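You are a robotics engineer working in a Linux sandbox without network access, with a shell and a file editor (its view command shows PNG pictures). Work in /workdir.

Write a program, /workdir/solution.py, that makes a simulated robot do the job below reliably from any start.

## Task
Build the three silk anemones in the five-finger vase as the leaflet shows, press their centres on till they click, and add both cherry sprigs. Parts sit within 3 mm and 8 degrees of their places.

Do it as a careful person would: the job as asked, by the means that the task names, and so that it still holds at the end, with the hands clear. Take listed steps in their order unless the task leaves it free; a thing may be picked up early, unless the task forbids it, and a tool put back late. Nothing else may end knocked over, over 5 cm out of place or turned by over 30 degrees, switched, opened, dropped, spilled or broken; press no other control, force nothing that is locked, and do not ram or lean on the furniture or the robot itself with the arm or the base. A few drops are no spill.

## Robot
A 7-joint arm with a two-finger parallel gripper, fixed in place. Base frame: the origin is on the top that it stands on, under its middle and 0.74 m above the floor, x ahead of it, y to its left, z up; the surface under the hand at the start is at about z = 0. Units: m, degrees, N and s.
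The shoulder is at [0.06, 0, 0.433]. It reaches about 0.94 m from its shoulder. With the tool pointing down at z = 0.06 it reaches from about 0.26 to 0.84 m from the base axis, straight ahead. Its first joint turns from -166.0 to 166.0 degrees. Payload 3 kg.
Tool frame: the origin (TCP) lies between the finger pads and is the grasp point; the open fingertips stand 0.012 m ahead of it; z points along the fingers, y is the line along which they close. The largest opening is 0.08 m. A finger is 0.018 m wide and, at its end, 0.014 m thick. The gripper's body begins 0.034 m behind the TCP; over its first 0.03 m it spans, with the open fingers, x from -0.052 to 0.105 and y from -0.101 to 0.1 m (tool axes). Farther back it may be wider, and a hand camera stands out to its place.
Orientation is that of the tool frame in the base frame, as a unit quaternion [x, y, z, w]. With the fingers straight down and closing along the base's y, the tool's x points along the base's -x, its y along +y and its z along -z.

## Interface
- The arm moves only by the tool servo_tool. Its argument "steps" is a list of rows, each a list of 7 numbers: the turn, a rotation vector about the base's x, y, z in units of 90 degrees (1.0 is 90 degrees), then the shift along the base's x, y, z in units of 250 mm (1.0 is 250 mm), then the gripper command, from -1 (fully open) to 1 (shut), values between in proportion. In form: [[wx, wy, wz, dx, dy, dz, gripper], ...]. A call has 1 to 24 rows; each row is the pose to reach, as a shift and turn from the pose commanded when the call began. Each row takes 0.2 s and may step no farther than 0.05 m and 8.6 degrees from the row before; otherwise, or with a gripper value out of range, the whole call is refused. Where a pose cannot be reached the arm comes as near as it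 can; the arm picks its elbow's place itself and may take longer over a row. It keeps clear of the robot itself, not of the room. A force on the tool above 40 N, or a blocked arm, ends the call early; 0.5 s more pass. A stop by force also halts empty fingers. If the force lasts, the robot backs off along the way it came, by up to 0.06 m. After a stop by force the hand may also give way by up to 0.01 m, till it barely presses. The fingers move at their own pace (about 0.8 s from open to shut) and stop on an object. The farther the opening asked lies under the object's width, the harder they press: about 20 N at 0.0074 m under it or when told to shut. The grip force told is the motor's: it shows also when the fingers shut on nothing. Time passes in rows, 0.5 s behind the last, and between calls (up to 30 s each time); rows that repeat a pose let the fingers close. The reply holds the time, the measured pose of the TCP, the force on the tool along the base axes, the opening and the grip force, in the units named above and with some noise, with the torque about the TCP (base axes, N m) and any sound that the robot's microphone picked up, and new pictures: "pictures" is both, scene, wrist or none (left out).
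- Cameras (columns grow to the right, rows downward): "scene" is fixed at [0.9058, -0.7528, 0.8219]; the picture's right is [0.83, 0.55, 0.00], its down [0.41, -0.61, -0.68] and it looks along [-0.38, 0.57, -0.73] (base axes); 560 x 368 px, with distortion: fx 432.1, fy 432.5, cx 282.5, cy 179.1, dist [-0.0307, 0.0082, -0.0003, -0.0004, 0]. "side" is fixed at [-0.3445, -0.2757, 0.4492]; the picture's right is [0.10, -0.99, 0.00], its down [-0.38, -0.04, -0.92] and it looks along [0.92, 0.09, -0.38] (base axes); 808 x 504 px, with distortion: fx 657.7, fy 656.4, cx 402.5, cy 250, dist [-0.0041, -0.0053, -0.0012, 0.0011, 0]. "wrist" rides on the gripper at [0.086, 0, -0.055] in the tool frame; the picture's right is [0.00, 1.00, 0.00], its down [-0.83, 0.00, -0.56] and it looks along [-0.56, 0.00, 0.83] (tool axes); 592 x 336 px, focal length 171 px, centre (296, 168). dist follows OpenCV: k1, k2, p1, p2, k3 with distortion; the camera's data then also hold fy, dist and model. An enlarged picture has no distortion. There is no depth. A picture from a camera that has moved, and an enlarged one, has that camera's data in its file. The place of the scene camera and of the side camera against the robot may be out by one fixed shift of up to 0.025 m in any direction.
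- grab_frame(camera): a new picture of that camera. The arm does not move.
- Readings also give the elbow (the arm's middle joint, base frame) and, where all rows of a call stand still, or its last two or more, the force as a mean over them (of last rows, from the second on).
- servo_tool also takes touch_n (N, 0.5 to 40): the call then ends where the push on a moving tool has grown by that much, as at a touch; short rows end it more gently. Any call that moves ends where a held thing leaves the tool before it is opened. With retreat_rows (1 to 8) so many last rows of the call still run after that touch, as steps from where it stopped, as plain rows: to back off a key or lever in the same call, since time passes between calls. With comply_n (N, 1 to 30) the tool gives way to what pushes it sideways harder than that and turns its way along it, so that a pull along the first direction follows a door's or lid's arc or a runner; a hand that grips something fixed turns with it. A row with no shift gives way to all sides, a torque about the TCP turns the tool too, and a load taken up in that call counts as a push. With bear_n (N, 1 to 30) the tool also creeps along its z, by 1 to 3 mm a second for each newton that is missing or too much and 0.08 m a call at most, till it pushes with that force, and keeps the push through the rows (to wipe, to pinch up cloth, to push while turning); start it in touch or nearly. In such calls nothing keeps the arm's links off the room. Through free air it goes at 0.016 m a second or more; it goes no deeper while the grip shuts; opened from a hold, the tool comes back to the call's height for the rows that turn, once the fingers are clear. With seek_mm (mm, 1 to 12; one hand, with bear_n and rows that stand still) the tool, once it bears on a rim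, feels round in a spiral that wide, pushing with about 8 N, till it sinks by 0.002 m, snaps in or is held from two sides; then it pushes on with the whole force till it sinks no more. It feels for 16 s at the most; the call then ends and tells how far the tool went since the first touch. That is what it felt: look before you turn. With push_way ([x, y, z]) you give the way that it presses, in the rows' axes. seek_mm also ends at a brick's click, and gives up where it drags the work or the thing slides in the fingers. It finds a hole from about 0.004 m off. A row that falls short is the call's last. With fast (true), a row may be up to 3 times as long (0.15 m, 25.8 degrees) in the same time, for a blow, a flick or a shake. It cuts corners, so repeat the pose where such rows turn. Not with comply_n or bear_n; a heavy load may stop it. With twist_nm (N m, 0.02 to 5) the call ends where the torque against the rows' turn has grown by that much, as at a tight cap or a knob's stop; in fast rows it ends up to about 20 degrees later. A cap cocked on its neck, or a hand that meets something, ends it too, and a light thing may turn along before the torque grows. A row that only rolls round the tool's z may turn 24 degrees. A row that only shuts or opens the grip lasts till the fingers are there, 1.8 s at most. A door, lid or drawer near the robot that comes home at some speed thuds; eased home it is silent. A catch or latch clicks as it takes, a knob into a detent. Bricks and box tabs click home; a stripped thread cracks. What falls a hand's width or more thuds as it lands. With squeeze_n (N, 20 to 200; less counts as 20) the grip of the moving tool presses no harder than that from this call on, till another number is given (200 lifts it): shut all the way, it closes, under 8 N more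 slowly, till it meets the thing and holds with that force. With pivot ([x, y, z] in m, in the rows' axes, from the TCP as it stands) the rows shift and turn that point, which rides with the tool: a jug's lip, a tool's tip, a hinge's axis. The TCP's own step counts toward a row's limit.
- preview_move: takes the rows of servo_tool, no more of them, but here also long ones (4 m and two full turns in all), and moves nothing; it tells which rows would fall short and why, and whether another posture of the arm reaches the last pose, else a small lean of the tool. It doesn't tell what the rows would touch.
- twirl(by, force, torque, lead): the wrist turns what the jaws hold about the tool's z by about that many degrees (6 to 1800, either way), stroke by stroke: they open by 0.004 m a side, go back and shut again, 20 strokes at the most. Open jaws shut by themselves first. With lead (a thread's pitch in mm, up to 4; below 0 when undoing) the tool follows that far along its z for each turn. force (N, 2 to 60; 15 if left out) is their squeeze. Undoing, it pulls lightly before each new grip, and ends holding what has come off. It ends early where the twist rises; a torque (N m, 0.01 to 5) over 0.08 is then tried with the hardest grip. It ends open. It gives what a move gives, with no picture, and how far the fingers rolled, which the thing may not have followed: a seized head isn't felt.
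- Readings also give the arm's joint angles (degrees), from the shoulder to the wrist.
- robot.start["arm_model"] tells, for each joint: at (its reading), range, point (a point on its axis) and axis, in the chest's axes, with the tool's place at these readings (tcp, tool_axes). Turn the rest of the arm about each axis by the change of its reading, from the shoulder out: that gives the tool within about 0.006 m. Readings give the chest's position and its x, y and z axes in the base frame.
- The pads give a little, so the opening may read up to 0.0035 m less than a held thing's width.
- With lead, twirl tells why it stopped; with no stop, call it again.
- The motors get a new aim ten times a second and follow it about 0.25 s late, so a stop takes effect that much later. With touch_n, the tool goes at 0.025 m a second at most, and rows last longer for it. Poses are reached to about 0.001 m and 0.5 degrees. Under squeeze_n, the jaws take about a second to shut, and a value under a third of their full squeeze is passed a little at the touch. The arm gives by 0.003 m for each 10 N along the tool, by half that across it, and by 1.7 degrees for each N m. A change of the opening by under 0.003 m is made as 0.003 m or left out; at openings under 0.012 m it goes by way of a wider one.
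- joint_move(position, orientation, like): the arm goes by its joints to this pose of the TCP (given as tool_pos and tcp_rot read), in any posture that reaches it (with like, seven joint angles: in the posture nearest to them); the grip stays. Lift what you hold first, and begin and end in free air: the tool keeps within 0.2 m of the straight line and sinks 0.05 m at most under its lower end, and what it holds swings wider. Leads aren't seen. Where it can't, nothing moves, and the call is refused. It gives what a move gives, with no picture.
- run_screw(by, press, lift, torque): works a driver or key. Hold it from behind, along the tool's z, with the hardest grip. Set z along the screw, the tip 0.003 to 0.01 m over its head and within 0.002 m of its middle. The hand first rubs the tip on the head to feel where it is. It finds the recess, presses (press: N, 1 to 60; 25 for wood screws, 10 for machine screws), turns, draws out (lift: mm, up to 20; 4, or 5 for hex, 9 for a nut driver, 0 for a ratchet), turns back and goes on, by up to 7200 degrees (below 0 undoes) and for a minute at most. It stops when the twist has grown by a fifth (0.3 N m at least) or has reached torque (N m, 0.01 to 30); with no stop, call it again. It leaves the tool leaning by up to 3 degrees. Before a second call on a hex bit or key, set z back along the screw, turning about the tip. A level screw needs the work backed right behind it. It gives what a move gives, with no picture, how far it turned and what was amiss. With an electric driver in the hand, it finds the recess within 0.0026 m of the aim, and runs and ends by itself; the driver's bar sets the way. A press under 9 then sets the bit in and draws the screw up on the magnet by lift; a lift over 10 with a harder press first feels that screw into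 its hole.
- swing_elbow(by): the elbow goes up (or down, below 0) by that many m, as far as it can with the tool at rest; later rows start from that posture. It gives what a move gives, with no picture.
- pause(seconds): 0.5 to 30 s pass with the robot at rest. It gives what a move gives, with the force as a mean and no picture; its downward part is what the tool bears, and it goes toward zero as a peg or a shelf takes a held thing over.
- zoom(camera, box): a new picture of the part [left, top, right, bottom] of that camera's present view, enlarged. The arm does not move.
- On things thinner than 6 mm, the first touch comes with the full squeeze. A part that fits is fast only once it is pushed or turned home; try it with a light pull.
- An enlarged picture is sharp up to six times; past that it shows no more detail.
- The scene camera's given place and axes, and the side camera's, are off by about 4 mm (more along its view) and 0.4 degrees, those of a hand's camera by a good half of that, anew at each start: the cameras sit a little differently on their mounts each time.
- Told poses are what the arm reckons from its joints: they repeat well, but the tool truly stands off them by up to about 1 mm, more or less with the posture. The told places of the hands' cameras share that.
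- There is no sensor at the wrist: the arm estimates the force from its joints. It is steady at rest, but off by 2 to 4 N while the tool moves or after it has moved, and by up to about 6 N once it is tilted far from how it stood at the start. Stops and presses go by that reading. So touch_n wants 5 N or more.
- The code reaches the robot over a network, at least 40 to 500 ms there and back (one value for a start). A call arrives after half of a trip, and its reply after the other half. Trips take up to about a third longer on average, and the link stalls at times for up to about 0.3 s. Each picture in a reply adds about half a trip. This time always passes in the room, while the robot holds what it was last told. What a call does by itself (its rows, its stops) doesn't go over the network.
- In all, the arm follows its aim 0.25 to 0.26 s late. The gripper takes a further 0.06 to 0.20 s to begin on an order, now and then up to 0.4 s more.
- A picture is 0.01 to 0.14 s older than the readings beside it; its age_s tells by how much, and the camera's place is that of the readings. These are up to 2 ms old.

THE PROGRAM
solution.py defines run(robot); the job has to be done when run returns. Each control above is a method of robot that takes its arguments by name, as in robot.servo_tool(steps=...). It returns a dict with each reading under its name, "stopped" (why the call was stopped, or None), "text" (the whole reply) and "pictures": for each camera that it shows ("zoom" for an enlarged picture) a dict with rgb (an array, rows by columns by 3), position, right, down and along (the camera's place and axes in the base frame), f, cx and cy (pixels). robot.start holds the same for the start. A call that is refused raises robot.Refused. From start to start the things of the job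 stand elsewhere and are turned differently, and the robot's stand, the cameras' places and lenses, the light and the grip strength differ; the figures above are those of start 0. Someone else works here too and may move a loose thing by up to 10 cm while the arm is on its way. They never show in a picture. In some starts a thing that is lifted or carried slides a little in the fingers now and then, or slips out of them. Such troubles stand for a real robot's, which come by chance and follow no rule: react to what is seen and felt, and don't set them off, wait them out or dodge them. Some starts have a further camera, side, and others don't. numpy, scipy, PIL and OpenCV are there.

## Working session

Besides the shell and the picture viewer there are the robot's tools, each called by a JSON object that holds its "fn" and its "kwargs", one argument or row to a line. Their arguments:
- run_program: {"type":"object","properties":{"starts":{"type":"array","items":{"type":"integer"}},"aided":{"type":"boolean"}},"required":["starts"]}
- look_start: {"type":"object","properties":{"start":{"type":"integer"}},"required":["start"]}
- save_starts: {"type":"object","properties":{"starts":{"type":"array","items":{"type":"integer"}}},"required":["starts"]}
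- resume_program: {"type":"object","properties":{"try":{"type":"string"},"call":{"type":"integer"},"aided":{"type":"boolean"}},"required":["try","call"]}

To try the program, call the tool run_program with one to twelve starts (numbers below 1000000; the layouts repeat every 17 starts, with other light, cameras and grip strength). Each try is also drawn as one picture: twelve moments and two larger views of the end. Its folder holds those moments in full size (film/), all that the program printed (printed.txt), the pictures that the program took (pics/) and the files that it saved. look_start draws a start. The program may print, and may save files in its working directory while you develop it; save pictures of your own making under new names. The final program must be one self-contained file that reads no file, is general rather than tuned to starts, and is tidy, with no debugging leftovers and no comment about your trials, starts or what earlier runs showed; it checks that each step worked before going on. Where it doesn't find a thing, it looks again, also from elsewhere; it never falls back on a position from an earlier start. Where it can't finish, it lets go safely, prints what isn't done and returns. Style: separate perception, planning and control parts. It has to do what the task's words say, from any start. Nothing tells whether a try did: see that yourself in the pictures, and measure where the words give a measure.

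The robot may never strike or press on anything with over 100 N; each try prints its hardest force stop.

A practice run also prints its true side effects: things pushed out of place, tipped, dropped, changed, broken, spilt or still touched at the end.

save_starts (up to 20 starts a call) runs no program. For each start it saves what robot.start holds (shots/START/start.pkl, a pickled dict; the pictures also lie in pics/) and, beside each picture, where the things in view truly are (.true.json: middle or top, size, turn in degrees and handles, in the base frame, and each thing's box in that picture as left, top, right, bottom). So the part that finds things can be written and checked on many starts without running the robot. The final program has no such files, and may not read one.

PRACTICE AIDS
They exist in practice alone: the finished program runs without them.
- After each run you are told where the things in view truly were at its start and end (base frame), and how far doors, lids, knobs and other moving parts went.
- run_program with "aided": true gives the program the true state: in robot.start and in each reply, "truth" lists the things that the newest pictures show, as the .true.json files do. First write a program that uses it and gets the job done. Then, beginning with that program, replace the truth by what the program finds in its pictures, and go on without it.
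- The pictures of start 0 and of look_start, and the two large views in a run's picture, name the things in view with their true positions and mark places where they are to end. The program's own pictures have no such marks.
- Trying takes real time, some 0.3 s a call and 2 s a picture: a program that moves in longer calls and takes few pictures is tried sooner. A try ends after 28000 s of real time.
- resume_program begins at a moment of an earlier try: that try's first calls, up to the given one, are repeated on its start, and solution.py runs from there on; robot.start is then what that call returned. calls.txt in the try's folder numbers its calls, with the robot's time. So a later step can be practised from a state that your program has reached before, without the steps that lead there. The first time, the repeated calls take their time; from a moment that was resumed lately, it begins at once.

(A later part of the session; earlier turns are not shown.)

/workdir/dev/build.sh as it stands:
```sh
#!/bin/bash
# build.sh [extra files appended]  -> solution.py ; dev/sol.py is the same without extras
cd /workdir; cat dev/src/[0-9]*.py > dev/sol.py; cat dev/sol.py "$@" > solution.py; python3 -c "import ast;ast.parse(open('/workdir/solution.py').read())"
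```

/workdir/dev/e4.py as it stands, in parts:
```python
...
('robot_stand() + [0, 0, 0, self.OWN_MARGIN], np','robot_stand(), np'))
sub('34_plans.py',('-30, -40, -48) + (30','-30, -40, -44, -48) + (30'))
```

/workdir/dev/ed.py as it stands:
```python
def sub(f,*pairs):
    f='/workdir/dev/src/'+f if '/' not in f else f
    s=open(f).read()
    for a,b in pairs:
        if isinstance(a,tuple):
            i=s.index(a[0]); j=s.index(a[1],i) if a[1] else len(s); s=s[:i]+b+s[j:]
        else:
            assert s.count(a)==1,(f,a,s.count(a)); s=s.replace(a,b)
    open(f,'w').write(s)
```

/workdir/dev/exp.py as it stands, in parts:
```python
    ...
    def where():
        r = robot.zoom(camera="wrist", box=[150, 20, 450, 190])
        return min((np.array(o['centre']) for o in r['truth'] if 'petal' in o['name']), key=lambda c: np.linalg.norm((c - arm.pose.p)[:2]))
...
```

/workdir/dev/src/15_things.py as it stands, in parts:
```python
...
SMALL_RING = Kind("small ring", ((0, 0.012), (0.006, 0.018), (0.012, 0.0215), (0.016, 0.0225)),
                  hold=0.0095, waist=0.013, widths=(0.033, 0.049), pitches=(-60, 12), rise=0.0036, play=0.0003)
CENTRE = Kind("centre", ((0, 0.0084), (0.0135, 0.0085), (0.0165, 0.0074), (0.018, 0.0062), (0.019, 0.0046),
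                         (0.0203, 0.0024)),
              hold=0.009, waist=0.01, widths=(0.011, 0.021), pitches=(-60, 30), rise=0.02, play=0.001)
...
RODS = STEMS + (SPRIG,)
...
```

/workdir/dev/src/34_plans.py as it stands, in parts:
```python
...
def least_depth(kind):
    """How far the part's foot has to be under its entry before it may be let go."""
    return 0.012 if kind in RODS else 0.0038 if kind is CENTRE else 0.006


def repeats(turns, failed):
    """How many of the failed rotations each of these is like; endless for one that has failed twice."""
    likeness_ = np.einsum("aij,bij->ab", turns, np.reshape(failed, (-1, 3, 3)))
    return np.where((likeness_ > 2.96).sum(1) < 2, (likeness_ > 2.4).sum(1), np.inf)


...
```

```bash
cd /workdir; cat dev/src/40_control.py dev/src/42_mover.py dev/src/46_lookout.py
```

```text
# ======================================================================================
# Control: moving
# ======================================================================================

class Trouble(Exception):
    """A step didn't work out."""


class Missing(Trouble):
    """A part isn't where it was thought to be; it may lie near this place."""

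    def __init__(self, part, near):
        super().__init__(f"the {part} isn't where it should be")
        self.part, self.near = part, near


class Lost(Trouble):
    """A part wasn't found anywhere."""


class VaseMoved(Trouble):
    """The vase doesn't show where it was."""


class Arm:
    """The robot's controls in metres and poses, with the pose it was last told kept track of."""

    FULL_OPENING = 0.08
    FINEST = 5500.0      # pixels for a metre; finer pictures show more than the known shapes hold

    def __init__(self, robot):
        self.robot = robot
        self.clicked = self.touched = False
        self._read(robot.start)
        self.aim = self.pose
        self.asked = min(self.opening, self.FULL_OPENING)
        self.camera_error, self.cast = np.zeros(6), None
        self.lens = Picture(robot.start["pictures"]["wrist"])
        self.mount = Pose(self.pose.to_tool(self.lens.eye), self.pose.R.T @ self.lens.R)

    def _read(self, reply):
        self.pose = Pose(np.array(reply["tool_pos"], float), Rotation.from_quat(reply["tcp_rot"]).as_matrix())
        self.q = np.radians(reply["joint angles"])
        self.opening = reply["grip_width"]
        self.force = np.array(reply["contact_force"], float)
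        self.slipped = "left the tool" in reply["text"]
        self.clicked |= "snap" in reply["text"]

    def _servo(self, rows, end, **options):
        """Send the rows; True if all of them ran."""
        reply = self.robot.servo_tool(steps=[[float(x) for x in row] for row in rows], **options)
        self._read(reply)
        self.touched = bool(reply["stopped"]) and not self.slipped
        cut_short = bool(reply["stopped"]) or "out of reach" in reply["text"]
        give = 0.003 + 0.0004 * np.linalg.norm(self.force)
        if cut_short or np.linalg.norm(self.pose.p - end.p) > give:
            self.aim = self.pose
            return False
        self.aim = end
        return True

    def _rows(self, target, step):
        shift, spin = target.p - self.aim.p, rotvec_of(target.R @ self.aim.R.T)
        count = max(1, int(np.ceil(max(np.linalg.norm(shift) / step, np.degrees(np.linalg.norm(spin)) / 6))))
        grip = float(np.clip(1 - 2 * self.asked / self.FULL_OPENING, -1, 1))
        shares = np.arange(1, count + 1) / count
        return [[*(spin * s / (np.pi / 2)), *(shift * s / 0.25), grip] for s in shares], shift, spin

    def line(self, target, step=0.02, rest=1, **options):
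        """Straight move; False if a touch, a force or the arm's reach ended it early."""
        while True:
            rows, shift, spin = self._rows(target, step)
            if len(rows) + rest <= 24:
                return self._servo(rows + rows[-1:] * rest, target, **options)
            share = min(20, len(rows) - 1) / len(rows)
            end = Pose(self.aim.p + shift * share, turn(spin * share) @ self.aim.R)
            if not self._servo(rows[:min(20, len(rows) - 1)], end, **options):
                return False

    def settle(self, target, within=0.0003, tries=3):
        """Go to the target and take out what the joints' friction leaves over."""
        if not self.line(target):
            return False
        for _ in range(tries):
            miss = target.p - self.pose.p
            if np.linalg.norm(miss) < within * 1.5:
                break
            if not self.line(self.aim.shifted(miss * 0.8)):
                return False
        return True

    def grip(self, opening, **options):
        self.asked = opening
        self.line(self.aim, rest=2, **options)

    def ease_open(self, opening):
        """Open in small steps, so that what was held doesn't follow a finger."""
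        widths = np.linspace(self.opening, opening, max(2, int((opening - self.opening) / 0.004) + 1))[1:]
        self.asked = opening
        self._servo([[0] * 6 + [1 - 2 * width / self.FULL_OPENING] for width in (*widths, opening)], self.aim)

    def joint_move(self, pose, q):
        """Whether the arm arrived; None if it refused to go."""
        try:
            reply = self.robot.joint_move(position=[float(x) for x in pose.p],
                                          orientation=[float(x) for x in Rotation.from_matrix(pose.R).as_quat()],
                                          like=[float(x) for x in np.degrees(q)])
        except self.robot.Refused:
            return None
        self._read(reply)
        arrived = not reply["stopped"] and np.linalg.norm(self.pose.p - pose.p) < 0.004
        self.aim = pose if arrived else self.pose
        return arrived

    def _pixels(self, points):
        self.lens.told = Pose(self.pose.to_base(self.mount.p), self.pose.R @ self.mount.R)
        return np.clip(self.lens.correct(self.camera_error).project(points), 0, self.lens.size)

    def _zoom(self, middle, factor):
        half = self.lens.size / factor / 2
        middle = np.clip(middle, half, self.lens.size - half)
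        reply = self.robot.zoom(camera="wrist", box=[float(x) for x in (*(middle - half), *(middle + half))])
        return Picture(reply["pictures"]["zoom"], self.camera_error, self.pose, self.opening, self.cast)

    def look(self, points):
        """A picture of the hand's camera, enlarged so far as these points stay in it."""
        uv = self._pixels(points)
        factor = (self.lens.size / np.maximum(np.ptp(uv, axis=0), 1)).min()
        factor = min(factor, self.FINEST / self.lens.scale(np.mean(points, 0)))
        return self._zoom((uv.min(0) + uv.max(0)) / 2, np.clip(factor, 1.05, 6.0))

    def look_ahead(self, target):
        """All that the hand's camera sees short of the fingers, round the target."""
        return self._zoom([self._pixels(target)[0], 0.0], 1.56)

    def look_from_afar(self):
        """Pictures of the cameras that are fixed in the room."""
        names = [name for name in self.robot.start["pictures"] if name != "wrist"]
        return [Picture(self.robot.grab_frame(camera=name)["pictures"][name]) for name in names]


class Mover:
    """Takes the hand, with what it holds, through the known scene."""

    def __init__(self, robot, scene):
        self.arm, self.kin, self.scene = Arm(robot), Kinematics(robot.start), scene
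        self.planner = Planner(self.kin, self.arm.mount)
        self.part = self.held = None     # what the fingers hold, and its spot in tool axes
        self.trail = []                  # the postures that the arm has passed through

    @property
    def load(self):
        return None if self.part is None else Load(self.part.kind, self.held)

    def space(self, without=()):
        return Space(self.kin, self.scene.spheres(without), self.scene.walls())

    def unknown_space(self):
        """Before the room is known: high over the table, and inside each long edge that may have a wall."""
        table = self.scene.table
        walls = [(table.share(0, side) - side * table.across * 0.02, -side * table.across) for side in (1, -1)]
        walls = [wall for wall in walls
                 if Space(self.kin, [], [wall]).gap(self.arm.q[None], Arm.FULL_OPENING)[0] > -0.06]
        lid = sheet(table.share(-1, -1) + UP * 0.2, *(2 * Table.HALF[:, None] * [table.along, table.across]), 0.08)
        lid = lid[np.linalg.norm((lid - self.kin.shoulder)[:, :2], axis=1) > 0.2]
        return Space(self.kin, balls(lid, 0.06), walls)

    def check_hold(self):
        if self.part is not None and (self.arm.slipped or self.arm.opening < self.part.kind.widths[0]):
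            self.arm.grip(0.0)
            if self.arm.opening < self.part.kind.widths[0]:
                part, near = self.part, self.held.in_base(self.arm.pose).foot
                self.part = self.held = None
                raise Missing(part, near)

    def let_go(self):
        width = open_width(self.part.kind)
        self.part = self.held = None
        self.arm.ease_open(width)

    def rise(self, height):
        self.arm.line(self.arm.aim.shifted(UP * max(height - self.arm.aim.p[2], 0.0)), rest=0)

    def reach(self, plan, space=None):
        """Go to the plan's pose in free air; whether there was a way."""
        way = plan and find_way(space or self.space(), self.arm.opening, self.load, self.arm.q, plan.q, self.trail)
        return bool(way) and all(self._hop(q) for q in way)

    def travel(self, plan):
        if not self.reach(plan):
            raise Trouble("no free way for the arm")

    def _hop(self, q, splits=3):
        """One straight move of the joints; in halves where the arm won't take it whole."""
        arm, pose = self.arm, self.kin.forward(q)
        arrived = arm.joint_move(pose, q)
        if arrived is None and splits:
            return self._hop((arm.q + q) / 2, splits - 1) and self._hop(q, splits - 1)
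        if arrived is None:
            arrived = arm.line(pose)
        self.trail.append(arm.q)
        self.check_hold()
        return arrived


# ======================================================================================
# Control: looking
# ======================================================================================

class Lookout:
    """Takes the hand's camera to where things can be seen, and keeps the scene up to date."""

    def __init__(self, mover):
        self.mover, self.arm, self.planner, self.scene = mover, mover.arm, mover.planner, mover.scene
        self.overviews = 0

    def look_at(self, part, margin):
        kind, spot = part.kind, part.spot
        return self.arm.look(np.vstack([circle(spot.at(height), spot.axis, kind.radius + margin, 8)
                                        for height in (part.sunk - margin / 2, kind.height + margin / 2)]))

    def from_sides(self, target, distance, shot, count=2, slants=(25, 15, 35), yaws=YAWS[::2], costs=0.0):
        """Pictures of the target, each from another side."""
        space, pictures, costs = self.mover.space(), [], np.zeros(len(yaws)) + costs
        for _ in range(count + 1):
            plan = len(pictures) < count and self.planner.view(space, target, distance, yaws, slants, self.arm.q,
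                                                               self.arm.opening, self.mover.load, costs)
            if not plan:
                break
            if self.mover.reach(plan, space):
                pictures.append(shot())
            costs += 20 * np.maximum(heading(yaws) @ unit(plan.ready.R[:, 0] * [-1, -1, 0]) - 0.3, 0)
        return pictures

    # ---- the table as a whole ----

    def overview(self):
        """Pictures of the whole table from high above, from other places than the last time."""
        table, arm, pictures = self.scene.table, self.arm, []
        if self.scene.known:
            space = self.mover.space()
        else:
            self.mover.rise(0.33)
            space = self.mover.unknown_space()
        outward = np.sign(table.along @ (table.middle - self.mover.kin.shoulder))
        under = ((0.5, 0.3), (0.7, 0.5), (0.35, 0.1))[self.overviews % 3]
        self.overviews += 1
        for place in np.array([(0, 1), (1, 1), (1, -1), (0, -1), (-1, -1), (-1, 1)]) * outward:
            target = table.share(*(place * [0.6, 0.5]))
            plan = self.planner.overhead(space, table.share(*(place * under)), target, table.along * outward,
                                         arm.q, arm.opening, self.mover.load)
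            if self.mover.reach(plan, space):
                pictures.append(arm.look_ahead(target))
        if not pictures:
            raise Trouble("the arm can't get above the table")
        return pictures

    def survey(self, first_pictures):
        """Find the table and all that stands on it."""
        scene, arm = self.scene, self.arm
        scene.table = find_table(first_pictures) or find_table(arm.look_from_afar())
        if scene.table is None:
            raise Trouble("the table isn't to be seen")
        for _ in range(4):
            pictures = self.overview()
            arm.cast = np.median([picture.own_cast() for picture in pictures], 0)
            scene.table = find_table(pictures) or scene.table
            self.note_fixtures(pictures)
            if scene.known and self.locate_vase(calibrate=True):
                break
        else:
            raise Trouble("the vase, the rack and the leaflet aren't all to be seen")
        self.note_fixtures([picture.correct(arm.camera_error) for picture in pictures], keep_vase=True)
        scene.loose += find_loose(pictures, scene.table, scene.screens())
        self.look_at_rack()

    def note_fixtures(self, pictures, keep_vase=False):
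        scene = self.scene
        scene.leaflet = find_leaflet(pictures, scene.table) or scene.leaflet
        vase = None if keep_vase else find_vase(pictures, scene.table)
        if vase is not None:
            scene.move_vase(vase)
        rack = find_rack(pictures, scene.table, scene.vase)
        if rack is not None and (scene.rack is None or rack.apart(scene.rack) > 0.012):
            scene.loose = [part for part in scene.loose if not part.sunk] + [
                Part(LONG_STEM, "", rack.hole(index), Rack.DEPTH) for index in range(len(Rack.HOLES))]
        scene.rack = rack or scene.rack

    def look_again(self, doubt_vase=False):
        """A new overview; whatever has moved is noted anew or forgotten. Returns its pictures."""
        scene = self.scene
        pictures = self.overview()
        vase = find_vase(pictures, scene.table)
        moved = vase is not None and vase.apart(scene.vase) > 0.012
        self.note_fixtures(pictures, keep_vase=not moved)
        scene.loose = [part for part in scene.loose if not shows_gone(part, pictures)]
        if moved or doubt_vase:
            self.locate_vase()
        return pictures

    def locate_vase(self, calibrate=False):
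        """Measure the vase from several sides, and with it how the hand's camera sits; whether all views agree."""
        scene, arm, vase = self.scene, self.arm, self.scene.vase
        turns = np.radians(np.arange(0, 360, 15))
        pictures = self.from_sides(vase.mouth(2).foot, 0.15 if calibrate else 0.27,
                                   lambda: arm.look(vase.spheres()[-70:, :3]), 4 if calibrate else 2, (35, 25, 15),
                                   vase.yaw + np.pi / 4 + turns, 0.5 * np.abs(np.sin(2 * turns)))
        if not pictures:
            return False
        vase, fit = fit_vase(vase, pictures, 0.012, np.array([0.003] * 3 + [0.3] * 3) * calibrate,
                             [tube for tube, stack in enumerate(scene.stacks) if stack],
                             scene.screens([vase] + [part for part in scene.loose if not part.colour]))
        if min(fit.supports) < 0.35:
            return False
        arm.camera_error = fit.camera_error
        scene.move_vase(vase)
        return True

    def look_at_rack(self):
        """Note anew what stands in the rack."""
        scene, rack = self.scene, self.scene.rack
        corners = rack.place([(along, 0, height) for along in (-0.11, 0.11) for height in (0.0, 0.17)])
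        turns = np.radians([side + turn_ for side in (90, 270) for turn_ in (0, -20, 20, -40, 40)])
        pictures = self.from_sides(corners.mean(0), 0.27, lambda: self.arm.look(corners), 1, (40, 30),
                                   rack.yaw + turns, np.abs(np.cos(turns)))
        if pictures:
            scene.loose = [part for part in scene.loose if not part.sunk] + find_racked(pictures, rack)

    # ---- a part that has gone astray ----

    def find(self, kind, colour, near=None):
        """Look for one more such part: in the rack, round a place, then all over the table."""
        scene, arm, tried = self.scene, self.arm, []
        count = len(scene.stock(kind, colour))
        looks = [self.look_again, self.look_again]
        if near is not None:
            near = near * [1, 1, 0]
            looks.insert(0, lambda: self.from_sides(near, 0.33, lambda: arm.look_ahead(near), slants=(10, 20, 30)))
        for look in looks:
            if kind in RODS:
                self.look_at_rack()
            if len(scene.stock(kind, colour)) > count:
                return True
            places = stray_places(kind, colour, look(), scene.table, scene.screens())
            for place in [place for place in places
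                          if all(np.linalg.norm(place - other) > 0.008 for other in tried)][:3]:
                tried.append(place)
                if self.examine(kind, colour, place):
                    return True
        return False

    def examine(self, kind, colour, place):
        """Look closely at a place; whether a part lies there that wasn't known."""
        scene, target = self.scene, place + UP * 0.008
        distance, size = (0.24, 0.1) if kind in RODS else (0.19, kind.radius + 0.02)
        pictures = self.from_sides(target, distance, lambda: self.arm.look(circle(target, UP, size, 8)))
        part = pictures and fit_fallen(kind, colour, resting_spots(kind, place, pictures), pictures, scene.screens())
        if not part or any(np.linalg.norm(part.middle - other.middle) < 0.008 for other in scene.stock(kind, colour)):
            return False
        scene.loose.append(part)
        return True

    # ---- close looks from where the hand is ----

    def measure(self, part, radius):
        """Look at a part that rests on the table or in the rack."""
        picture, upright = self.look_at(part, radius), part.spot.axis[2] > 0.9
        lean, spin = 1.5 if part.sunk else 0.0, 0.0 if upright else 4.0
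        frame = Pose(part.spot.at(part.sunk) if upright else part.middle, np.eye(3))
        spot, fit = fit_part(part, [picture], frame, [radius / 2, radius / 2, 0.0002, lean, lean, spin], radius,
                             self.scene.screens([part]))
        if fit.support >= (SURE if upright else 0.3) and fit.visible > 0.1:
            part.spot = spot
        elif not (blossoms_show(picture, part.spot) if part.kind is SPRIG else radius < 0.005 and fit.support > 0.25):
            raise Missing(part, part.middle)

    def measure_held(self):
        """Look at the held part: how far it has moved in the fingers, None if it can't be made out."""
        mover, part, before = self.mover, self.mover.part, self.mover.held
        part.spot, part.sunk = before.in_base(self.arm.pose), 0.0
        spot, fit = fit_held(part, self.look_at(part, 0.008), self.scene.screens([self.scene.vase]))
        if fit.support < (0.3 if part.kind in RODS else SURE):
            return None
        part.spot, mover.held = spot, spot.in_tool(self.arm.pose)
        return np.linalg.norm(mover.held.foot - before.foot) + 0.03 * np.linalg.norm(mover.held.axis - before.axis)

    def measure_entry(self, tube):
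        """Look at the mouth or the pin that the held part goes to; None if it doesn't show there."""
        scene, stack, entry = self.scene, self.scene.stacks[tube], self.scene.entry(tube)
        blockers = np.vstack([scene.screens(stack + [scene.vase]), self.mover.part.spheres()])
        if not stack:
            spot, fit = fit_mouth(entry, [self.arm.look(circle(entry.foot, entry.axis, 0.025, 8))], 0.005, blockers)
            return spot if fit.support > 0.3 else None
        picture = self.arm.look(np.vstack([circle(entry.at(z), entry.axis, 0.018, 8) for z in (0.004, -0.035)]))
        fit = fit_pin(stack, [picture], 0.005, blockers)
        if fit.support <= 0.3:
            return None
        scene.move_stack(tube, fit.move)
        return scene.entry(tube)

    def still_holds(self, tube, depth):
        """Whether the held part, this deep under its entry, is still where it was in the fingers."""
        scene, part = self.scene, self.mover.part
        shown = replace(part, spot=self.mover.held.in_base(self.arm.pose), sunk=max(depth, 0.0) * (part.kind in RODS))
        picture = self.look_at(shown, 0.025 if part.kind in RODS else 0.008)
        return still_held(shown, picture, scene.screens(scene.stacks[tube] + [scene.vase]))

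    def sees_home(self, tube, part, from_sides=False):
        """Whether the part shows at its seat, from where the hand is or from two other sides."""
        scene, stack = self.scene, self.scene.stacks[tube]
        if from_sides:
            pictures = self.from_sides(part.spot.at(part.kind.height), 0.14, lambda: self.look_at(part, 0.01))
        else:
            pictures = [self.look_at(part, 0.01)]
        return bool(pictures) and sits_home(part, stack, pictures, scene.screens(stack + [scene.vase]))
```

```bash
cd /workdir; cat dev/src/26_parts.py
```

```text
def rod_edges(picture, spot, pieces, low, **traits):
    """The silhouette of convex pieces on one axis, from a height up; each piece has a weight."""
    edges = []
    for outline, weight in pieces:
        if outline[-1][0] > low + 0.002:
            cut = ((low, outline[0][1]),) + outline[1:] if outline[0][0] < low else outline
            edge = outline_edge(picture, spot, cut, **traits)
            keep = (edge.points - spot.foot) @ spot.axis > (low + 0.0005 if low else -1)
            for other, _ in pieces:
                if other is not outline and other[-1][0] > low + 0.002:
                    keep &= ~covered(picture, edge.points, spot, other)
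            edges.append(replace(edge.only(keep), weight=weight))
    return edges


def foot_edge(picture, kind, spot):
    """The end of a rod, as far as it shows past the rod's wider top."""
    top, traits = (kind.outline[2:], {"darker": True}) if kind is SPRIG else (kind.outline[1:], {"colour": "green"})
    edge = circle_edge(picture, spot, 0.0005, SHAFT_RADIUS, 36, **traits)
    down = unit(picture.project(spot.foot) - picture.project(spot.at(0.01)))
    edge = replace(edge.only(edge.normals @ down > 0.4), weight=0.4)
    return edge.only(~covered(picture, edge.points, spot, top) & ~picture.behind_hand(edge.points))


def foot_shows(picture, kind, spot, blockers):
    edge = foot_edge(picture, kind, spot)
    edge = edge.only(~hidden_by(blockers, picture.eye, edge.points))
    if edge.weight < 0.2 or not picture.inside(picture.project(edge.points), 3).all():
        return False
    found, strength = nearest_steps(picture, edge, 1.5)
    if edge.colour:
        strength *= 1 - picture.sample(picture.colour(edge.colour), found + 4 * edge.normals)
    return strength.mean() > 0.45


def stick_edges(picture, part, spot):
    """The edges of a stem or a sprig; where it stands in a hole, that hole's rim is one of them."""
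    kind = part.kind
    if part.sunk:
        end = circle_edge(picture, spot, part.sunk, Rack.BORE_RADIUS, 24, darker=True, weight=0.5)
        end = end.only(~covered(picture, end.points, spot, ((part.sunk, SHAFT_RADIUS), (0.06, SHAFT_RADIUS)), 0.0)
                       & ~covered(picture, end.points, spot, kind.outline[2:], 0.002))
    else:
        end = foot_edge(picture, kind, spot)
    if kind in STEMS:
        shaft, collar, pin = ((0, SHAFT_RADIUS), kind.outline[1]), kind.outline[1:4], kind.outline[4:]
        return [end] + rod_edges(picture, spot, [(shaft, 0.35), (collar, 0.3), (pin, 0.35)], part.sunk, colour="green")
    head = outline_edge(picture, spot, kind.outline[2:], colour="pink", weight=0.3, rough=True)
    shaft = rod_edges(picture, spot, [(((0, 0.0037), (0.066, SHAFT_RADIUS)), 0.9)], part.sunk, darker=True)[0]
    return [end, head, shaft.only(~covered(picture, shaft.points, spot, kind.outline[2:], 0.003))]


def centre_edges(picture, spot):
    """Its string of gold beads, and its dark outline away from them."""
    beads = circle_edge(picture, spot, BEADS_HEIGHT, BEADS_RADIUS, 48, colour="gold", beads=True, weight=0.7)
    body = outline_edge(picture, spot, CENTRE.outline, darker=True, weight=0.8)
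    heights = (body.points - spot.foot) @ spot.axis
    return [beads.only(~hidden_by(balls(spot.at(np.array([0.006, 0.0115])), 0.0085), picture.eye, beads.points)),
            body.only((heights < 0.006) | (heights > 0.0145)), replace(body, rough=True, weight=0.3)]


def part_edges(picture, part, spot):
    """The edges of a part at this spot."""
    kind = part.kind
    if kind in RODS:
        return stick_edges(picture, part, spot)
    if kind is CENTRE:
        return centre_edges(picture, spot)
    facing = unit(picture.eye - spot.foot) @ spot.axis
    weight = min(1, 2 * abs(facing))
    hole = circle_edge(picture, spot, kind.rise if facing > 0 else COUNTERSINK, HOLE_RADIUS, 24,
                       darker=True, weight=0.4 * weight)
    if kind is CALYX and facing < -0.4:
        return [circle_edge(picture, spot, *kind.outline[1], 64, colour="green", weight=0.4), hole,
                circle_edge(picture, spot, 0.0, HOLE_RADIUS + COUNTERSINK, 32, weight=0.2)]
    if kind is CALYX:
        rim = (circle_edge(picture, spot, kind.rise, 0.0135, 64) if facing > 0.4
               else outline_edge(picture, spot, kind.outline))
        return [replace(rim, colour="green", weight=0.6), hole]
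    hub = circle_edge(picture, spot, kind.rise if facing > 0 else 0.0, HUB_RADIUS, 48, weight=0.6 * weight)
    petals = outline_edge(picture, spot, [(height - 0.001, radius - 0.001) for height, radius in kind.outline[1:]],
                          colour=part.colour if part.colour in COLOURS else "plain", weight=0.6, rough=True)
    return [petals] + [edge.only(seen_through(picture, edge.points, spot, kind.height - 0.001, kind.radius - 0.001)
                                 | (facing < 0)) for edge in (hub, hole)]


def fit_part(part, pictures, frame, spread, radius, blockers=()):
    """Where the pictures show the part, and the fit."""
    fit = Fit(lambda picture, move: part_edges(picture, part, part.spot.in_base(move)),
              pictures, frame, spread, blockers=blockers).run(radius)
    return part.spot.in_base(fit.move), fit


def blossoms_show(picture, spot):
    """Whether a sprig's head shows at this spot; from above it hides the shaft."""
    return np.mean(picture.colour_at("pink", circle(spot.at(0.1), spot.axis, 0.006, 16), 0.0)) > 0.4


def fit_from(part, start, picture, spread, radius, blockers=()):
    """Fit a held part, beginning with it at this spot."""
    fit = Fit(lambda picture, move: part_edges(picture, part, start.in_base(move)), [picture], picture.tool, spread,
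              blockers=blockers)
    fit.search(radius).refine((9, 7, 6, 5, 4, 3, 2.5, 2))
    return start.in_base(fit.move), fit


def swung(spot, tool, roll, swing):
    """The spot turned between the fingers by these degrees."""
    R = turn(tool.R @ np.radians([roll, swing, 0]))
    return spot.in_base(Pose(tool.p - R @ tool.p, R))


def slid(kind, spot, picture, length):
    """A held rod slid down by this length and swung so that its foot shows at the same place."""
    sight, grip = unit(spot.foot - picture.eye), spot.at(kind.hold)
    foot = spot.foot + sight * length / max(-sight @ spot.axis, 0.3)
    return Spot(foot, unit(grip - foot))


def fit_held_rod(part, picture, blockers):
    """The nearest swing at which the rod's foot shows; a stem's collar then tells how far it has slid."""
    def sound(found):
        return found[1].support > SURE and foot_shows(picture, part.kind, found[0], blockers)
    first = fit_part(part, [picture], picture.tool, [0.001, 0.0007, 0.001, 1.5, 2, 0], 0.005, blockers)
    others = (fit_from(part, swung(part.spot, picture.tool, 0, swing), picture, [0.002, 0.002, 0.004, 3, 3, 0], 0.004,
                       blockers) for size in range(0, 28, 3) for swing in {size, -size})
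    spot, fit = best = next(filter(sound, chain([first], others)), first)
    if part.kind in STEMS and fit.support < 0.8:
        for length in (-0.008, -0.004, 0.004, 0.008, 0.012, 0.016):
            other = fit_from(part, slid(part.kind, spot, picture, length), picture, [0.001] * 3 + [1, 1, 0], 0.002,
                             blockers)
            if sound(other) and other[1].support > max(fit.support + 0.12, best[1].support):
                best = other
    return best


def fit_held(part, picture, blockers):
    """Where the part sits in the fingers; it may have slid or swung since it was last seen."""
    if part.kind in RODS:
        return fit_held_rod(part, picture, blockers)
    spot, best = fit_part(part, [picture], picture.tool, [0.002, 0.0007, 0.001, 1.5, 4, 0], 0.005)
    score = best.score + 0.06
    for roll, swing in [(roll, swing) for swing in (0, -16, 16, -32, 32) for roll in (0, -12, 12)]:
        if best.support > 0.72:
            break
        other, fit = fit_from(part, swung(part.spot, picture.tool, roll, swing), picture,
                              [0.005, 0.002, 0.005, 12, 12, 0], 0.012)
        if fit.score - 0.002 * abs(swing) > score:
            spot, best, score = other, fit, fit.score - 0.002 * abs(swing)
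    return spot, best


def shaft_share(part, picture, points, blockers):
    """The share of these places at which a rod like this one shows; a half if they are out of sight."""
    points = points[~picture.behind_hand(points, 0.0015) & ~hidden_by(blockers, picture.eye, points)
                    & picture.inside(picture.project(points))]
    if len(points) < 3:
        return 0.5
    if part.kind in STEMS:
        return np.mean(picture.colour_at("green", points) > 0.4)
    side = unit(np.cross(part.spot.axis, picture.eye - points[0])) * 0.0065
    middle, left, right = (picture.sample(picture.tones, picture.project(points + way * side))[:, 2]
                           for way in (0, -1, 1))
    return np.mean((middle < np.minimum(left, right) - 0.15) | (middle < np.maximum(left, right) - 0.6)
                   | (picture.colour_at("pink", points) > 0.4))


def still_held(part, picture, blockers):
    """False where the picture shows that the held part has left its spot: a rod has to end where it should."""
    if part.kind in RODS:
        end, axis = part.spot.at(part.sunk), part.spot.axis
        beyond = unit(np.cross(axis, np.cross(picture.eye - end, axis)))
        own, past = (shaft_share(part, picture, segment(end + way * near, end + way * far, 0.0007), blockers)
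                     for way, near, far in ((axis, 0.002, 0.012), (beyond, 0.0075, 0.011)))
        _log("SHOWN", own, past)
        return own >= 0.5 >= past
    spot, fit = fit_part(part, [picture], picture.tool, [0.002, 0.001, 0.001, 3, 4, 0], 0.005)
    return fit.support > 0.3 and np.linalg.norm(np.cross(spot.foot - part.spot.foot, part.spot.axis)) < 0.003


def fit_mouth(mouth, pictures, radius, blockers=()):
    fit = Fit(lambda picture, move: mouth_edges(picture, mouth.in_base(move)), pictures,
              Pose(mouth.foot, np.eye(3)), [radius / 2, radius / 2, 0.0002, 0, 0, 0], blockers=blockers).run(radius)
    return mouth.in_base(fit.move), fit


def fit_pin(stack, pictures, radius, blockers=()):
    """Fit the stem by its pin and by the topmost of the parts on it."""
    stem, top = stack[0], stack[-1]

    def edges_of(picture, move):
        spot = stem.spot.in_base(move)
        if top is stem:
            return part_edges(picture, stem, spot)
        pin = stem.kind.outline[4:]
        low = (top.spot.at(top.kind.rise) - stem.spot.foot) @ stem.spot.axis
        edges = rod_edges(picture, spot, [(pin, 1.0)], low, colour="green")
        return edges + [replace(edge, weight=edge.weight * 0.5).only(~covered(picture, edge.points, spot, pin))
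                        for edge in part_edges(picture, top, top.spot.in_base(move))]
    frame = Pose(stem.spot.at(stem.sunk), frame_about(stem.spot.axis))
    return Fit(edges_of, pictures, frame, [radius / 4, radius / 4, 0.0003, 0.7, 0.7, 0], blockers=blockers).run(radius)


def sits_home(part, stack, pictures, blockers):
    """Whether the pictures show the part at its spot on top of the stack, or in the empty tube."""
    if part.kind is SPRIG:
        return all(blossoms_show(picture, part.spot) for picture in pictures)
    frame = Pose(part.spot.at(part.sunk), frame_about(part.spot.axis))
    if part.kind in STEMS:
        return fit_part(part, pictures, frame, [0.0005, 0.0005, 0.002, 1, 1, 0], 0.006, blockers)[1].support > 0.35
    stem, bare = stack[0], part.kind is not CENTRE

    def edges_of(picture, move):
        return [edge.only(~(bare & covered(picture, edge.points, stem.spot, stem.kind.outline[4:])))
                for edge in part_edges(picture, part, part.spot.in_base(move))]
    aside = 0.0004 * len(pictures)
    fit = Fit(edges_of, pictures, frame, [aside, aside, 0.004, 2, 2, 0], blockers=blockers).run(0.006)
    spot = part.spot.in_base(fit.move)
    height = (spot.foot - part.spot.foot) @ part.spot.axis
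    _log("SEAT", part, round(height * 1000, 2), angle_between(spot.axis, part.spot.axis).round(1), round(fit.support, 2))
    return (fit.support > 0.35 and angle_between(spot.axis, part.spot.axis) < 10
            and (abs(height) < 0.0023 if bare else -0.004 < height < 0.008))


def resting_spots(kind, place, pictures):
    """The ways in which a part that shows at this place may lie there, the likeliest first."""
    if kind in RODS:
        seen_at, test = (0.092, ("bark", 0.005, 0.06)) if kind is SPRIG else (kind.height / 2, ("green", 0.01, 0.11))
        spots = [Spot(place + UP * 0.006 - axis * seen_at, axis) for axis in heading(np.radians(range(0, 360, 4)))]
        evidence = np.array([rod_evidence(pictures, spot, *test) for spot in spots])
        evidence = ndimage.gaussian_filter1d(evidence, 1.5, mode="wrap")
        peaks = np.flatnonzero(evidence == ndimage.maximum_filter1d(evidence, 15, mode="wrap"))
        return [Spot(spots[i].at(slide), spots[i].axis)
                for i in peaks[np.argsort(-evidence[peaks])[:2]] for slide in (0.0, -0.022, 0.022)]
    tilts = np.radians([40, 75, 105, 140] if kind in RINGS else [90])
    axes = [UP, -UP] + [UP * np.cos(tilt) + side * np.sin(tilt) for tilt in tilts for side in heading(YAWS[::4])]
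    return [resting(kind, place, axis) for axis in axes]


def resting(kind, middle, axis):
    """The spot at which the part lies on the table with its middle over a place."""
    lowest = min(height * axis[2] - radius * np.hypot(*axis[:2]) for height, radius in kind.outline)
    return Spot((middle - axis * kind.height / 2) * [1, 1, 0] - UP * lowest, axis)


def petals_match(ring, pictures):
    """Whether petals of the ring's colour reach as far as its rim, and no farther."""
    def share(grow):
        rim = circle(ring.spot.at(ring.kind.height - 0.002), ring.spot.axis, ring.kind.radius + grow, 24)
        return np.mean([picture.sample(likeness(picture, ring.colour), picture.project(rim)) for picture in pictures])
    return share(-0.005) > 0.45 > share(0.004)


def fit_fallen(kind, colour, spots, pictures, blockers):
    """The part as it lies, fitted from the best of several first guesses; None if none holds."""
    found, score = None, 0.3
    for start in spots:
        part, tilt = Part(kind, colour, start), 6 if kind in RODS else 12
        fit = fit_part(part, pictures, Pose(part.middle, np.eye(3)), [0.008] * 3 + [tilt] * 3, 0.016, blockers)[1]
        part.spot = start.in_base(fit.refine((6, 5, 4, 3, 2.5, 2)).move)
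        lowest = part.spheres()[:, 2].min()
        rating = fit.score - 30 * max(lowest - 0.003, -0.002 - lowest, 0.0)
        if rating > score and min(fit.supports) > 0.25 and (kind not in RINGS or petals_match(part, pictures)):
            found, score = part, rating
        if score > 0.75:
            break
    if found and kind not in RODS and found.spheres()[:, 2].min() < 0.003:
        axis = found.spot.axis
        found.spot = resting(kind, found.middle, UP * np.sign(axis[2]) if abs(axis[2]) > 0.985 else axis)
    _log("FALLEN", kind.name, found and (found.middle * 1000, found.spot.axis), round(score, 2))
    return found


# ======================================================================================
# Perception: what is known of the room
# ======================================================================================

@dataclass
class Scene:
    table: Table = None
    vase: Vase = None
    rack: Rack = None
    leaflet: Leaflet = None
    loose: list = field(default_factory=list)
    stacks: list = field(default_factory=lambda: [[] for _ in range(5)])   # what each tube holds, from below

    @property
    def parts(self):
        return self.loose + [part for stack in self.stacks for part in stack]

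    @property
    def known(self):
        return all(thing is not None for thing in (self.vase, self.rack, self.leaflet))

    def stock(self, kind, colour):
        return [part for part in self.loose if part.kind is kind and part.colour == colour]

    def spheres(self, without=()):
        things = [thing for thing in [self.vase, self.rack, self.leaflet] + self.parts
                  if thing is not None and not any(thing is other for other in without)]
        return np.vstack([thing.spheres() for thing in things])

    def screens(self, without=()):
        """What may hide a thing from the camera."""
        return np.vstack([robot_stand(), self.spheres(without) + [0, 0, 0, 0.001]])

    def walls(self):
        """The room's walls run along the table behind the leaflet and past the end it stands at."""
        table = self.table
        along, across, _ = np.sign(table.local(self.leaflet.middle + self.leaflet.across * Leaflet.DEPTH))
        plate = np.array(STAND)[CORNERS, np.arange(3)]
        end = max(Table.HALF[0] + 0.07, (along * table.local(plate)[:, 0]).max() + 0.03)
        return [(table.share(0, across), -across * table.across),
                (table.place([along * end, 0, 0]), -along * table.along)]

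    def entry(self, tube):
        """What the next part of this tube goes to first: the mouth, or the tip of the stem's pin."""
        stack = self.stacks[tube]
        return Spot(stack[0].spot.at(stack[0].kind.height), stack[0].spot.axis) if stack else self.vase.mouth(tube)

    def seat(self, tube, kind):
        """Where the next part of this tube belongs."""
        stack = self.stacks[tube]
        if not stack:
            mouth = self.vase.mouth(tube)
            return Spot(mouth.at(-Vase.DEPTH), mouth.axis)
        stem = stack[0]
        below = sum(part.kind.rise + part.kind.play for part in stack)
        return Spot(stem.spot.at(stem.kind.height - PIN_LENGTH + below + kind.play), stem.spot.axis)

    def move_stack(self, tube, move):
        for part in self.stacks[tube]:
            part.spot = part.spot.in_base(move)

    def move_vase(self, vase):
        """The vase is the same either way round; it keeps the nearer of the two headings."""
        self.vase = self.vase or vase
        spin = turn(UP * ((vase.yaw - self.vase.yaw + np.pi / 2) % np.pi - np.pi / 2))
        move = Pose(vase.middle - spin @ self.vase.middle, spin)
        self.vase = Vase(vase.middle, self.vase.yaw + rotvec_of(spin)[2])
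        for tube in range(5):
            self.move_stack(tube, move)
```

```bash
cd /workdir/dev; python3 - <<'E'
from ed import sub
sub('15_things.py',("hold=0.0095, waist=0.013","hold=0.0123, waist=0.013"))
sub('34_plans.py',("return 0.012 if kind in RODS else 0.0038 if kind is CENTRE else 0.006","return 0.012 if kind in RODS else 0.0038 if kind is CENTRE else 0.007"),
 ("""    likeness_ = np.einsum("aij,bij->ab", turns, np.reshape(failed, (-1, 3, 3)))
    return np.where((likeness_ > 2.96).sum(1) < 2, (likeness_ > 2.4).sum(1), np.inf)""",
  """    traces = np.einsum("aij,bij->ab", turns, np.reshape(failed, (-1, 3, 3)))
    return np.where((traces > 2.96).sum(1) < 2, (traces > 2.4).sum(1), np.inf)"""))
E
cd ..; dev/build.sh dev/dbg.py; cat dev/rep.py | head -80; cat dev/dbg.py
```

```text
"""rep.py run... : short report of events in the runs' logs"""
import sys,glob,re
for r in sys.argv[1:]:
  for d in sorted(glob.glob(f'/workdir/runs/{int(r):03d}_*' if r.isdigit() else f'/workdir/runs/{r}')):
    L=open(d+'/log.txt').read().split('\n'); step=''; out=[]; low=[]; last=None
    for l in L:
        m=re.match(r'\[(\d+)\] (.*)',l)
        if not m: continue
        n,t=m.groups(); t=t.strip()
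        if t.startswith('do_step '): step=t[8:].split(' cpu')[0]; continue
        bad='!!' in t or t.startswith(('FALLEN','Traceback','posture off')) or ('heard' in t and 'snap' not in t) or (t.startswith('~') and 'TOUCH' not in t and 'snap' not in t)
        if t.startswith('DEPTH'):
            v=[float(x) for x in re.findall(r'-?\d+\.\d+',t)]; bad=v[1]-v[0]>2.5
        if t.startswith('PRESS'): bad=not t.startswith(('PRESS 12','PRESS 16'))
        m=re.match(r'fit (\S+) (\[.*?\]) sup (\S+)',t)
        if m and float(m[3])<0.45 and not re.search('fit_held|fit_fallen',m[1]): low.append(f"{m[1].replace('fit_','').replace('measure','m').replace('part<','')}{m[2]}{m[3]}")
        if bad:
            t=re.sub(r' +',' ',t.replace('!! ','').replace('; the commanded pose is now the measured one',''))[:90]
            if step!=last: out.append(f"\n  {step}:"); last=step
            out.append(f" [{n}] {t};")
    print(d.split('/')[-1], '' if 'Traceback' not in '\n'.join(L) else L[-3][:120], ''.join(out))
    if low: print('  low:',' '.join(low))


# ---------------- development hooks ----------------
import pickle as _pk, time as _t, traceback as _tb, re as _re, sys as _sys
np.set_printoptions(precision=2, suppress=True, linewidth=200)
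_N = {'pic': 0, 'call': -1, 'job': None}
_LOG = open('log.txt', 'w')
def _log(*a): print(f"[{_N['call']}]", *a, file=_LOG, flush=True)
_zoom0 = Arm._zoom
def _zoom1(self, *a):
    p = _zoom0(self, *a); _N['pic'] += 1; _N['call'] += 1; p.n = _N['pic']
    d = dict(p.data); d['rgb'] = cv2.imencode('.png', np.asarray(d['rgb']))[1]
    _pk.dump((d, p.tool.p, p.tool.R, p.opening, p.error, p.cast), open(f"p{p.n:03d}.pkl", 'wb'))
    return p
Arm._zoom = _zoom1
_read0 = Arm._read
def _read1(self, r):
    _read0(self, r); _N['call'] += 1; _N['truth'] = r.get('truth') or _N.get('truth')
    t = r['text']
    t = _re.sub('the force on the tool changed by as much.*', 'TOUCH', t)
    rest = [l for l in t.split('\n') if not _re.match(r'(stops so far|joints allow|mean force|clock|tool_pos|tcp_rot|contact_force|moment|grip_width|gripper_force|joint angles|elbow|chest)', l) and l.strip()]
    if rest and _N['call'] > 0: _log('   ~', ' | '.join(rest)[:260], 'F', self.force)
Arm._read = _read1
_run0 = Fit.run
def _run1(self, radius):
    _run0(self, radius)
    who = _sys._getframe(1).f_code.co_name + '<' + _sys._getframe(2).f_code.co_name
    x = self.x * self.spread
    _log('  fit', who, [getattr(p, 'n', 0) for p in self.pictures], 'sup %.2f vis %.2f' % (self.support, self.visible), x[:3] * 1e3, np.degrees(x[3:6]), *([np.round(self.supports, 2)] if len(self.pictures) > 1 else []), *((x[6:9] * 1e3, np.degrees(x[9:])) if self.spread[6:].any() else ()))
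    for p in self.pictures:
        im = p.rgb.copy()
        for e in self._edges(p):
            for u, v in p.project(e.points): cv2.circle(im, (int(u), int(v)), 0, (255, 0, 255) if e.rough else (255, 255, 0), -1)
        cv2.putText(im, f"{getattr(p, 'n', 0)} {who} {self.support:.2f}", (4, 328), 0, 0.5, (255, 255, 0), 1)
        cv2.imwrite(f"f{getattr(p, 'n', 0):03d}.png", im[:, :, ::-1])
    return self
Fit.run = _run1
def _wrap(name, before=None, after=None):
    cls = next((c for c in (Job, Lookout, Mover) if hasattr(c, name)), None)
    f = getattr(cls, name)
    def g(self, *a, **k):
        if before: _log(name, before(self, *a, **k))
        try: r = f(self, *a, **k)
        except Trouble as e:
            if not getattr(e, 'seen', 0): _log('!!', name, type(e).__name__, e); e.seen = 1
            raise
        out = after and after(self, r)
        if out: _log(*((out,) if out.startswith('!!') else (name, '->', out)))
        return r
    setattr(cls, name, g)
def _state(self, step):
    _pk.dump(_dump(self), open(f"state{_N['call']:04d}.pkl", 'wb'))
    return f"{step.tube} {step.kind.name} {step.colour} cpu {_t.process_time():.0f}"
def _dump(j):
    s = j.scene
    P = lambda p: (p.kind.name, p.colour, p.spot.foot, p.spot.axis, p.sunk)
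    return dict(table=vars(s.table), **{k: getattr(s, k) and (getattr(s, k).middle, getattr(s, k).yaw) for k in ('vase', 'rack', 'leaflet')},
                loose=[P(p) for p in s.loose], stacks=[[P(p) for p in st] for st in s.stacks], err=j.arm.camera_error, q=j.arm.q, cast=j.arm.cast)
_wrap('do_step', _state, lambda j, r: r and f"!! GAVE UP {r}")
_loose = lambda j, r: '; '.join(f"{p} {(p.spot.foot[:2]*1e3).round()}" + ('' if p.spot.axis[2] > 0.9 else f" ax {p.spot.axis.round(1)}") for p in j.scene.loose)
_wrap('survey', None, lambda j, r: _loose(j, r) + f" vase {j.scene.vase}")
_wrap('pick', lambda j, p, held, plan, *a: f"{p} {p.spot.foot*1e3} pitch {pitch_of(held):.0f} cost {plan.cost:.2f} q {np.degrees(plan.q).round()}", lambda j, r: j.mover.held and f"w {j.arm.opening*1e3:.1f} held {j.mover.held.foot*1e3} {j.mover.held.axis}")
_wrap('measure_held', None, lambda j, r: '!! held not seen' if r is None else ('!! slid ' if r > 0.004 else '') + f"{r*1e3:.1f} w {j.arm.opening*1e3:.1f} held {j.mover.held.foot*1e3} {j.mover.held.axis}")
_wrap('set_down', lambda j: f"!! {j.mover.part}")
for _n in ('place', 'press', 'travel', 'take', 'check_hold', 'bring', 'shift', 'overview'): _wrap(_n)
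for _n in ('measure_entry', 'still_holds', 'sees_home', 'insert', 'release', 'locate_vase', 'reach'): _wrap(_n, None, lambda j, r, n=_n: not r and f"!! {n} false")
_wrap('find', lambda j, k, c, near=None: f"!! {c} {k.name} {near}", lambda j, r: f"{r}"); _wrap('look_again', lambda j, **k: '!!', _loose)
_wrap('examine', lambda j, k, c, place: place * 1e3)
_runjob = run
class _Proxy:
    def __init__(s, r): s.r = r
    def __getattr__(s, n):
        f = getattr(s.r, n)
        if n in ('start', 'Refused'): return f
        def g(**k):
            try: out = f(**k)
            except s.r.Refused as e:
                _log('REFUSED', n, str(e)[:60], np.round(k.get('like', 0))); raise
            if n in ('grab_frame', 'preview_move'): _N['call'] += 1
            if n == 'joint_move':
                d = np.array(out['joint angles']) - k['like']
                if np.abs(d[[1, 3, 5]]).max() > 8 or np.abs(d).max() > 30: _log('   posture off', np.round(k['like']), np.round(d))
            return out
        return g
def run(robot):
    try: _runjob(_Proxy(robot))
    except Exception: _log(_tb.format_exc()[-1500:]); print('EXC', _tb.format_exc()[-60:])
```

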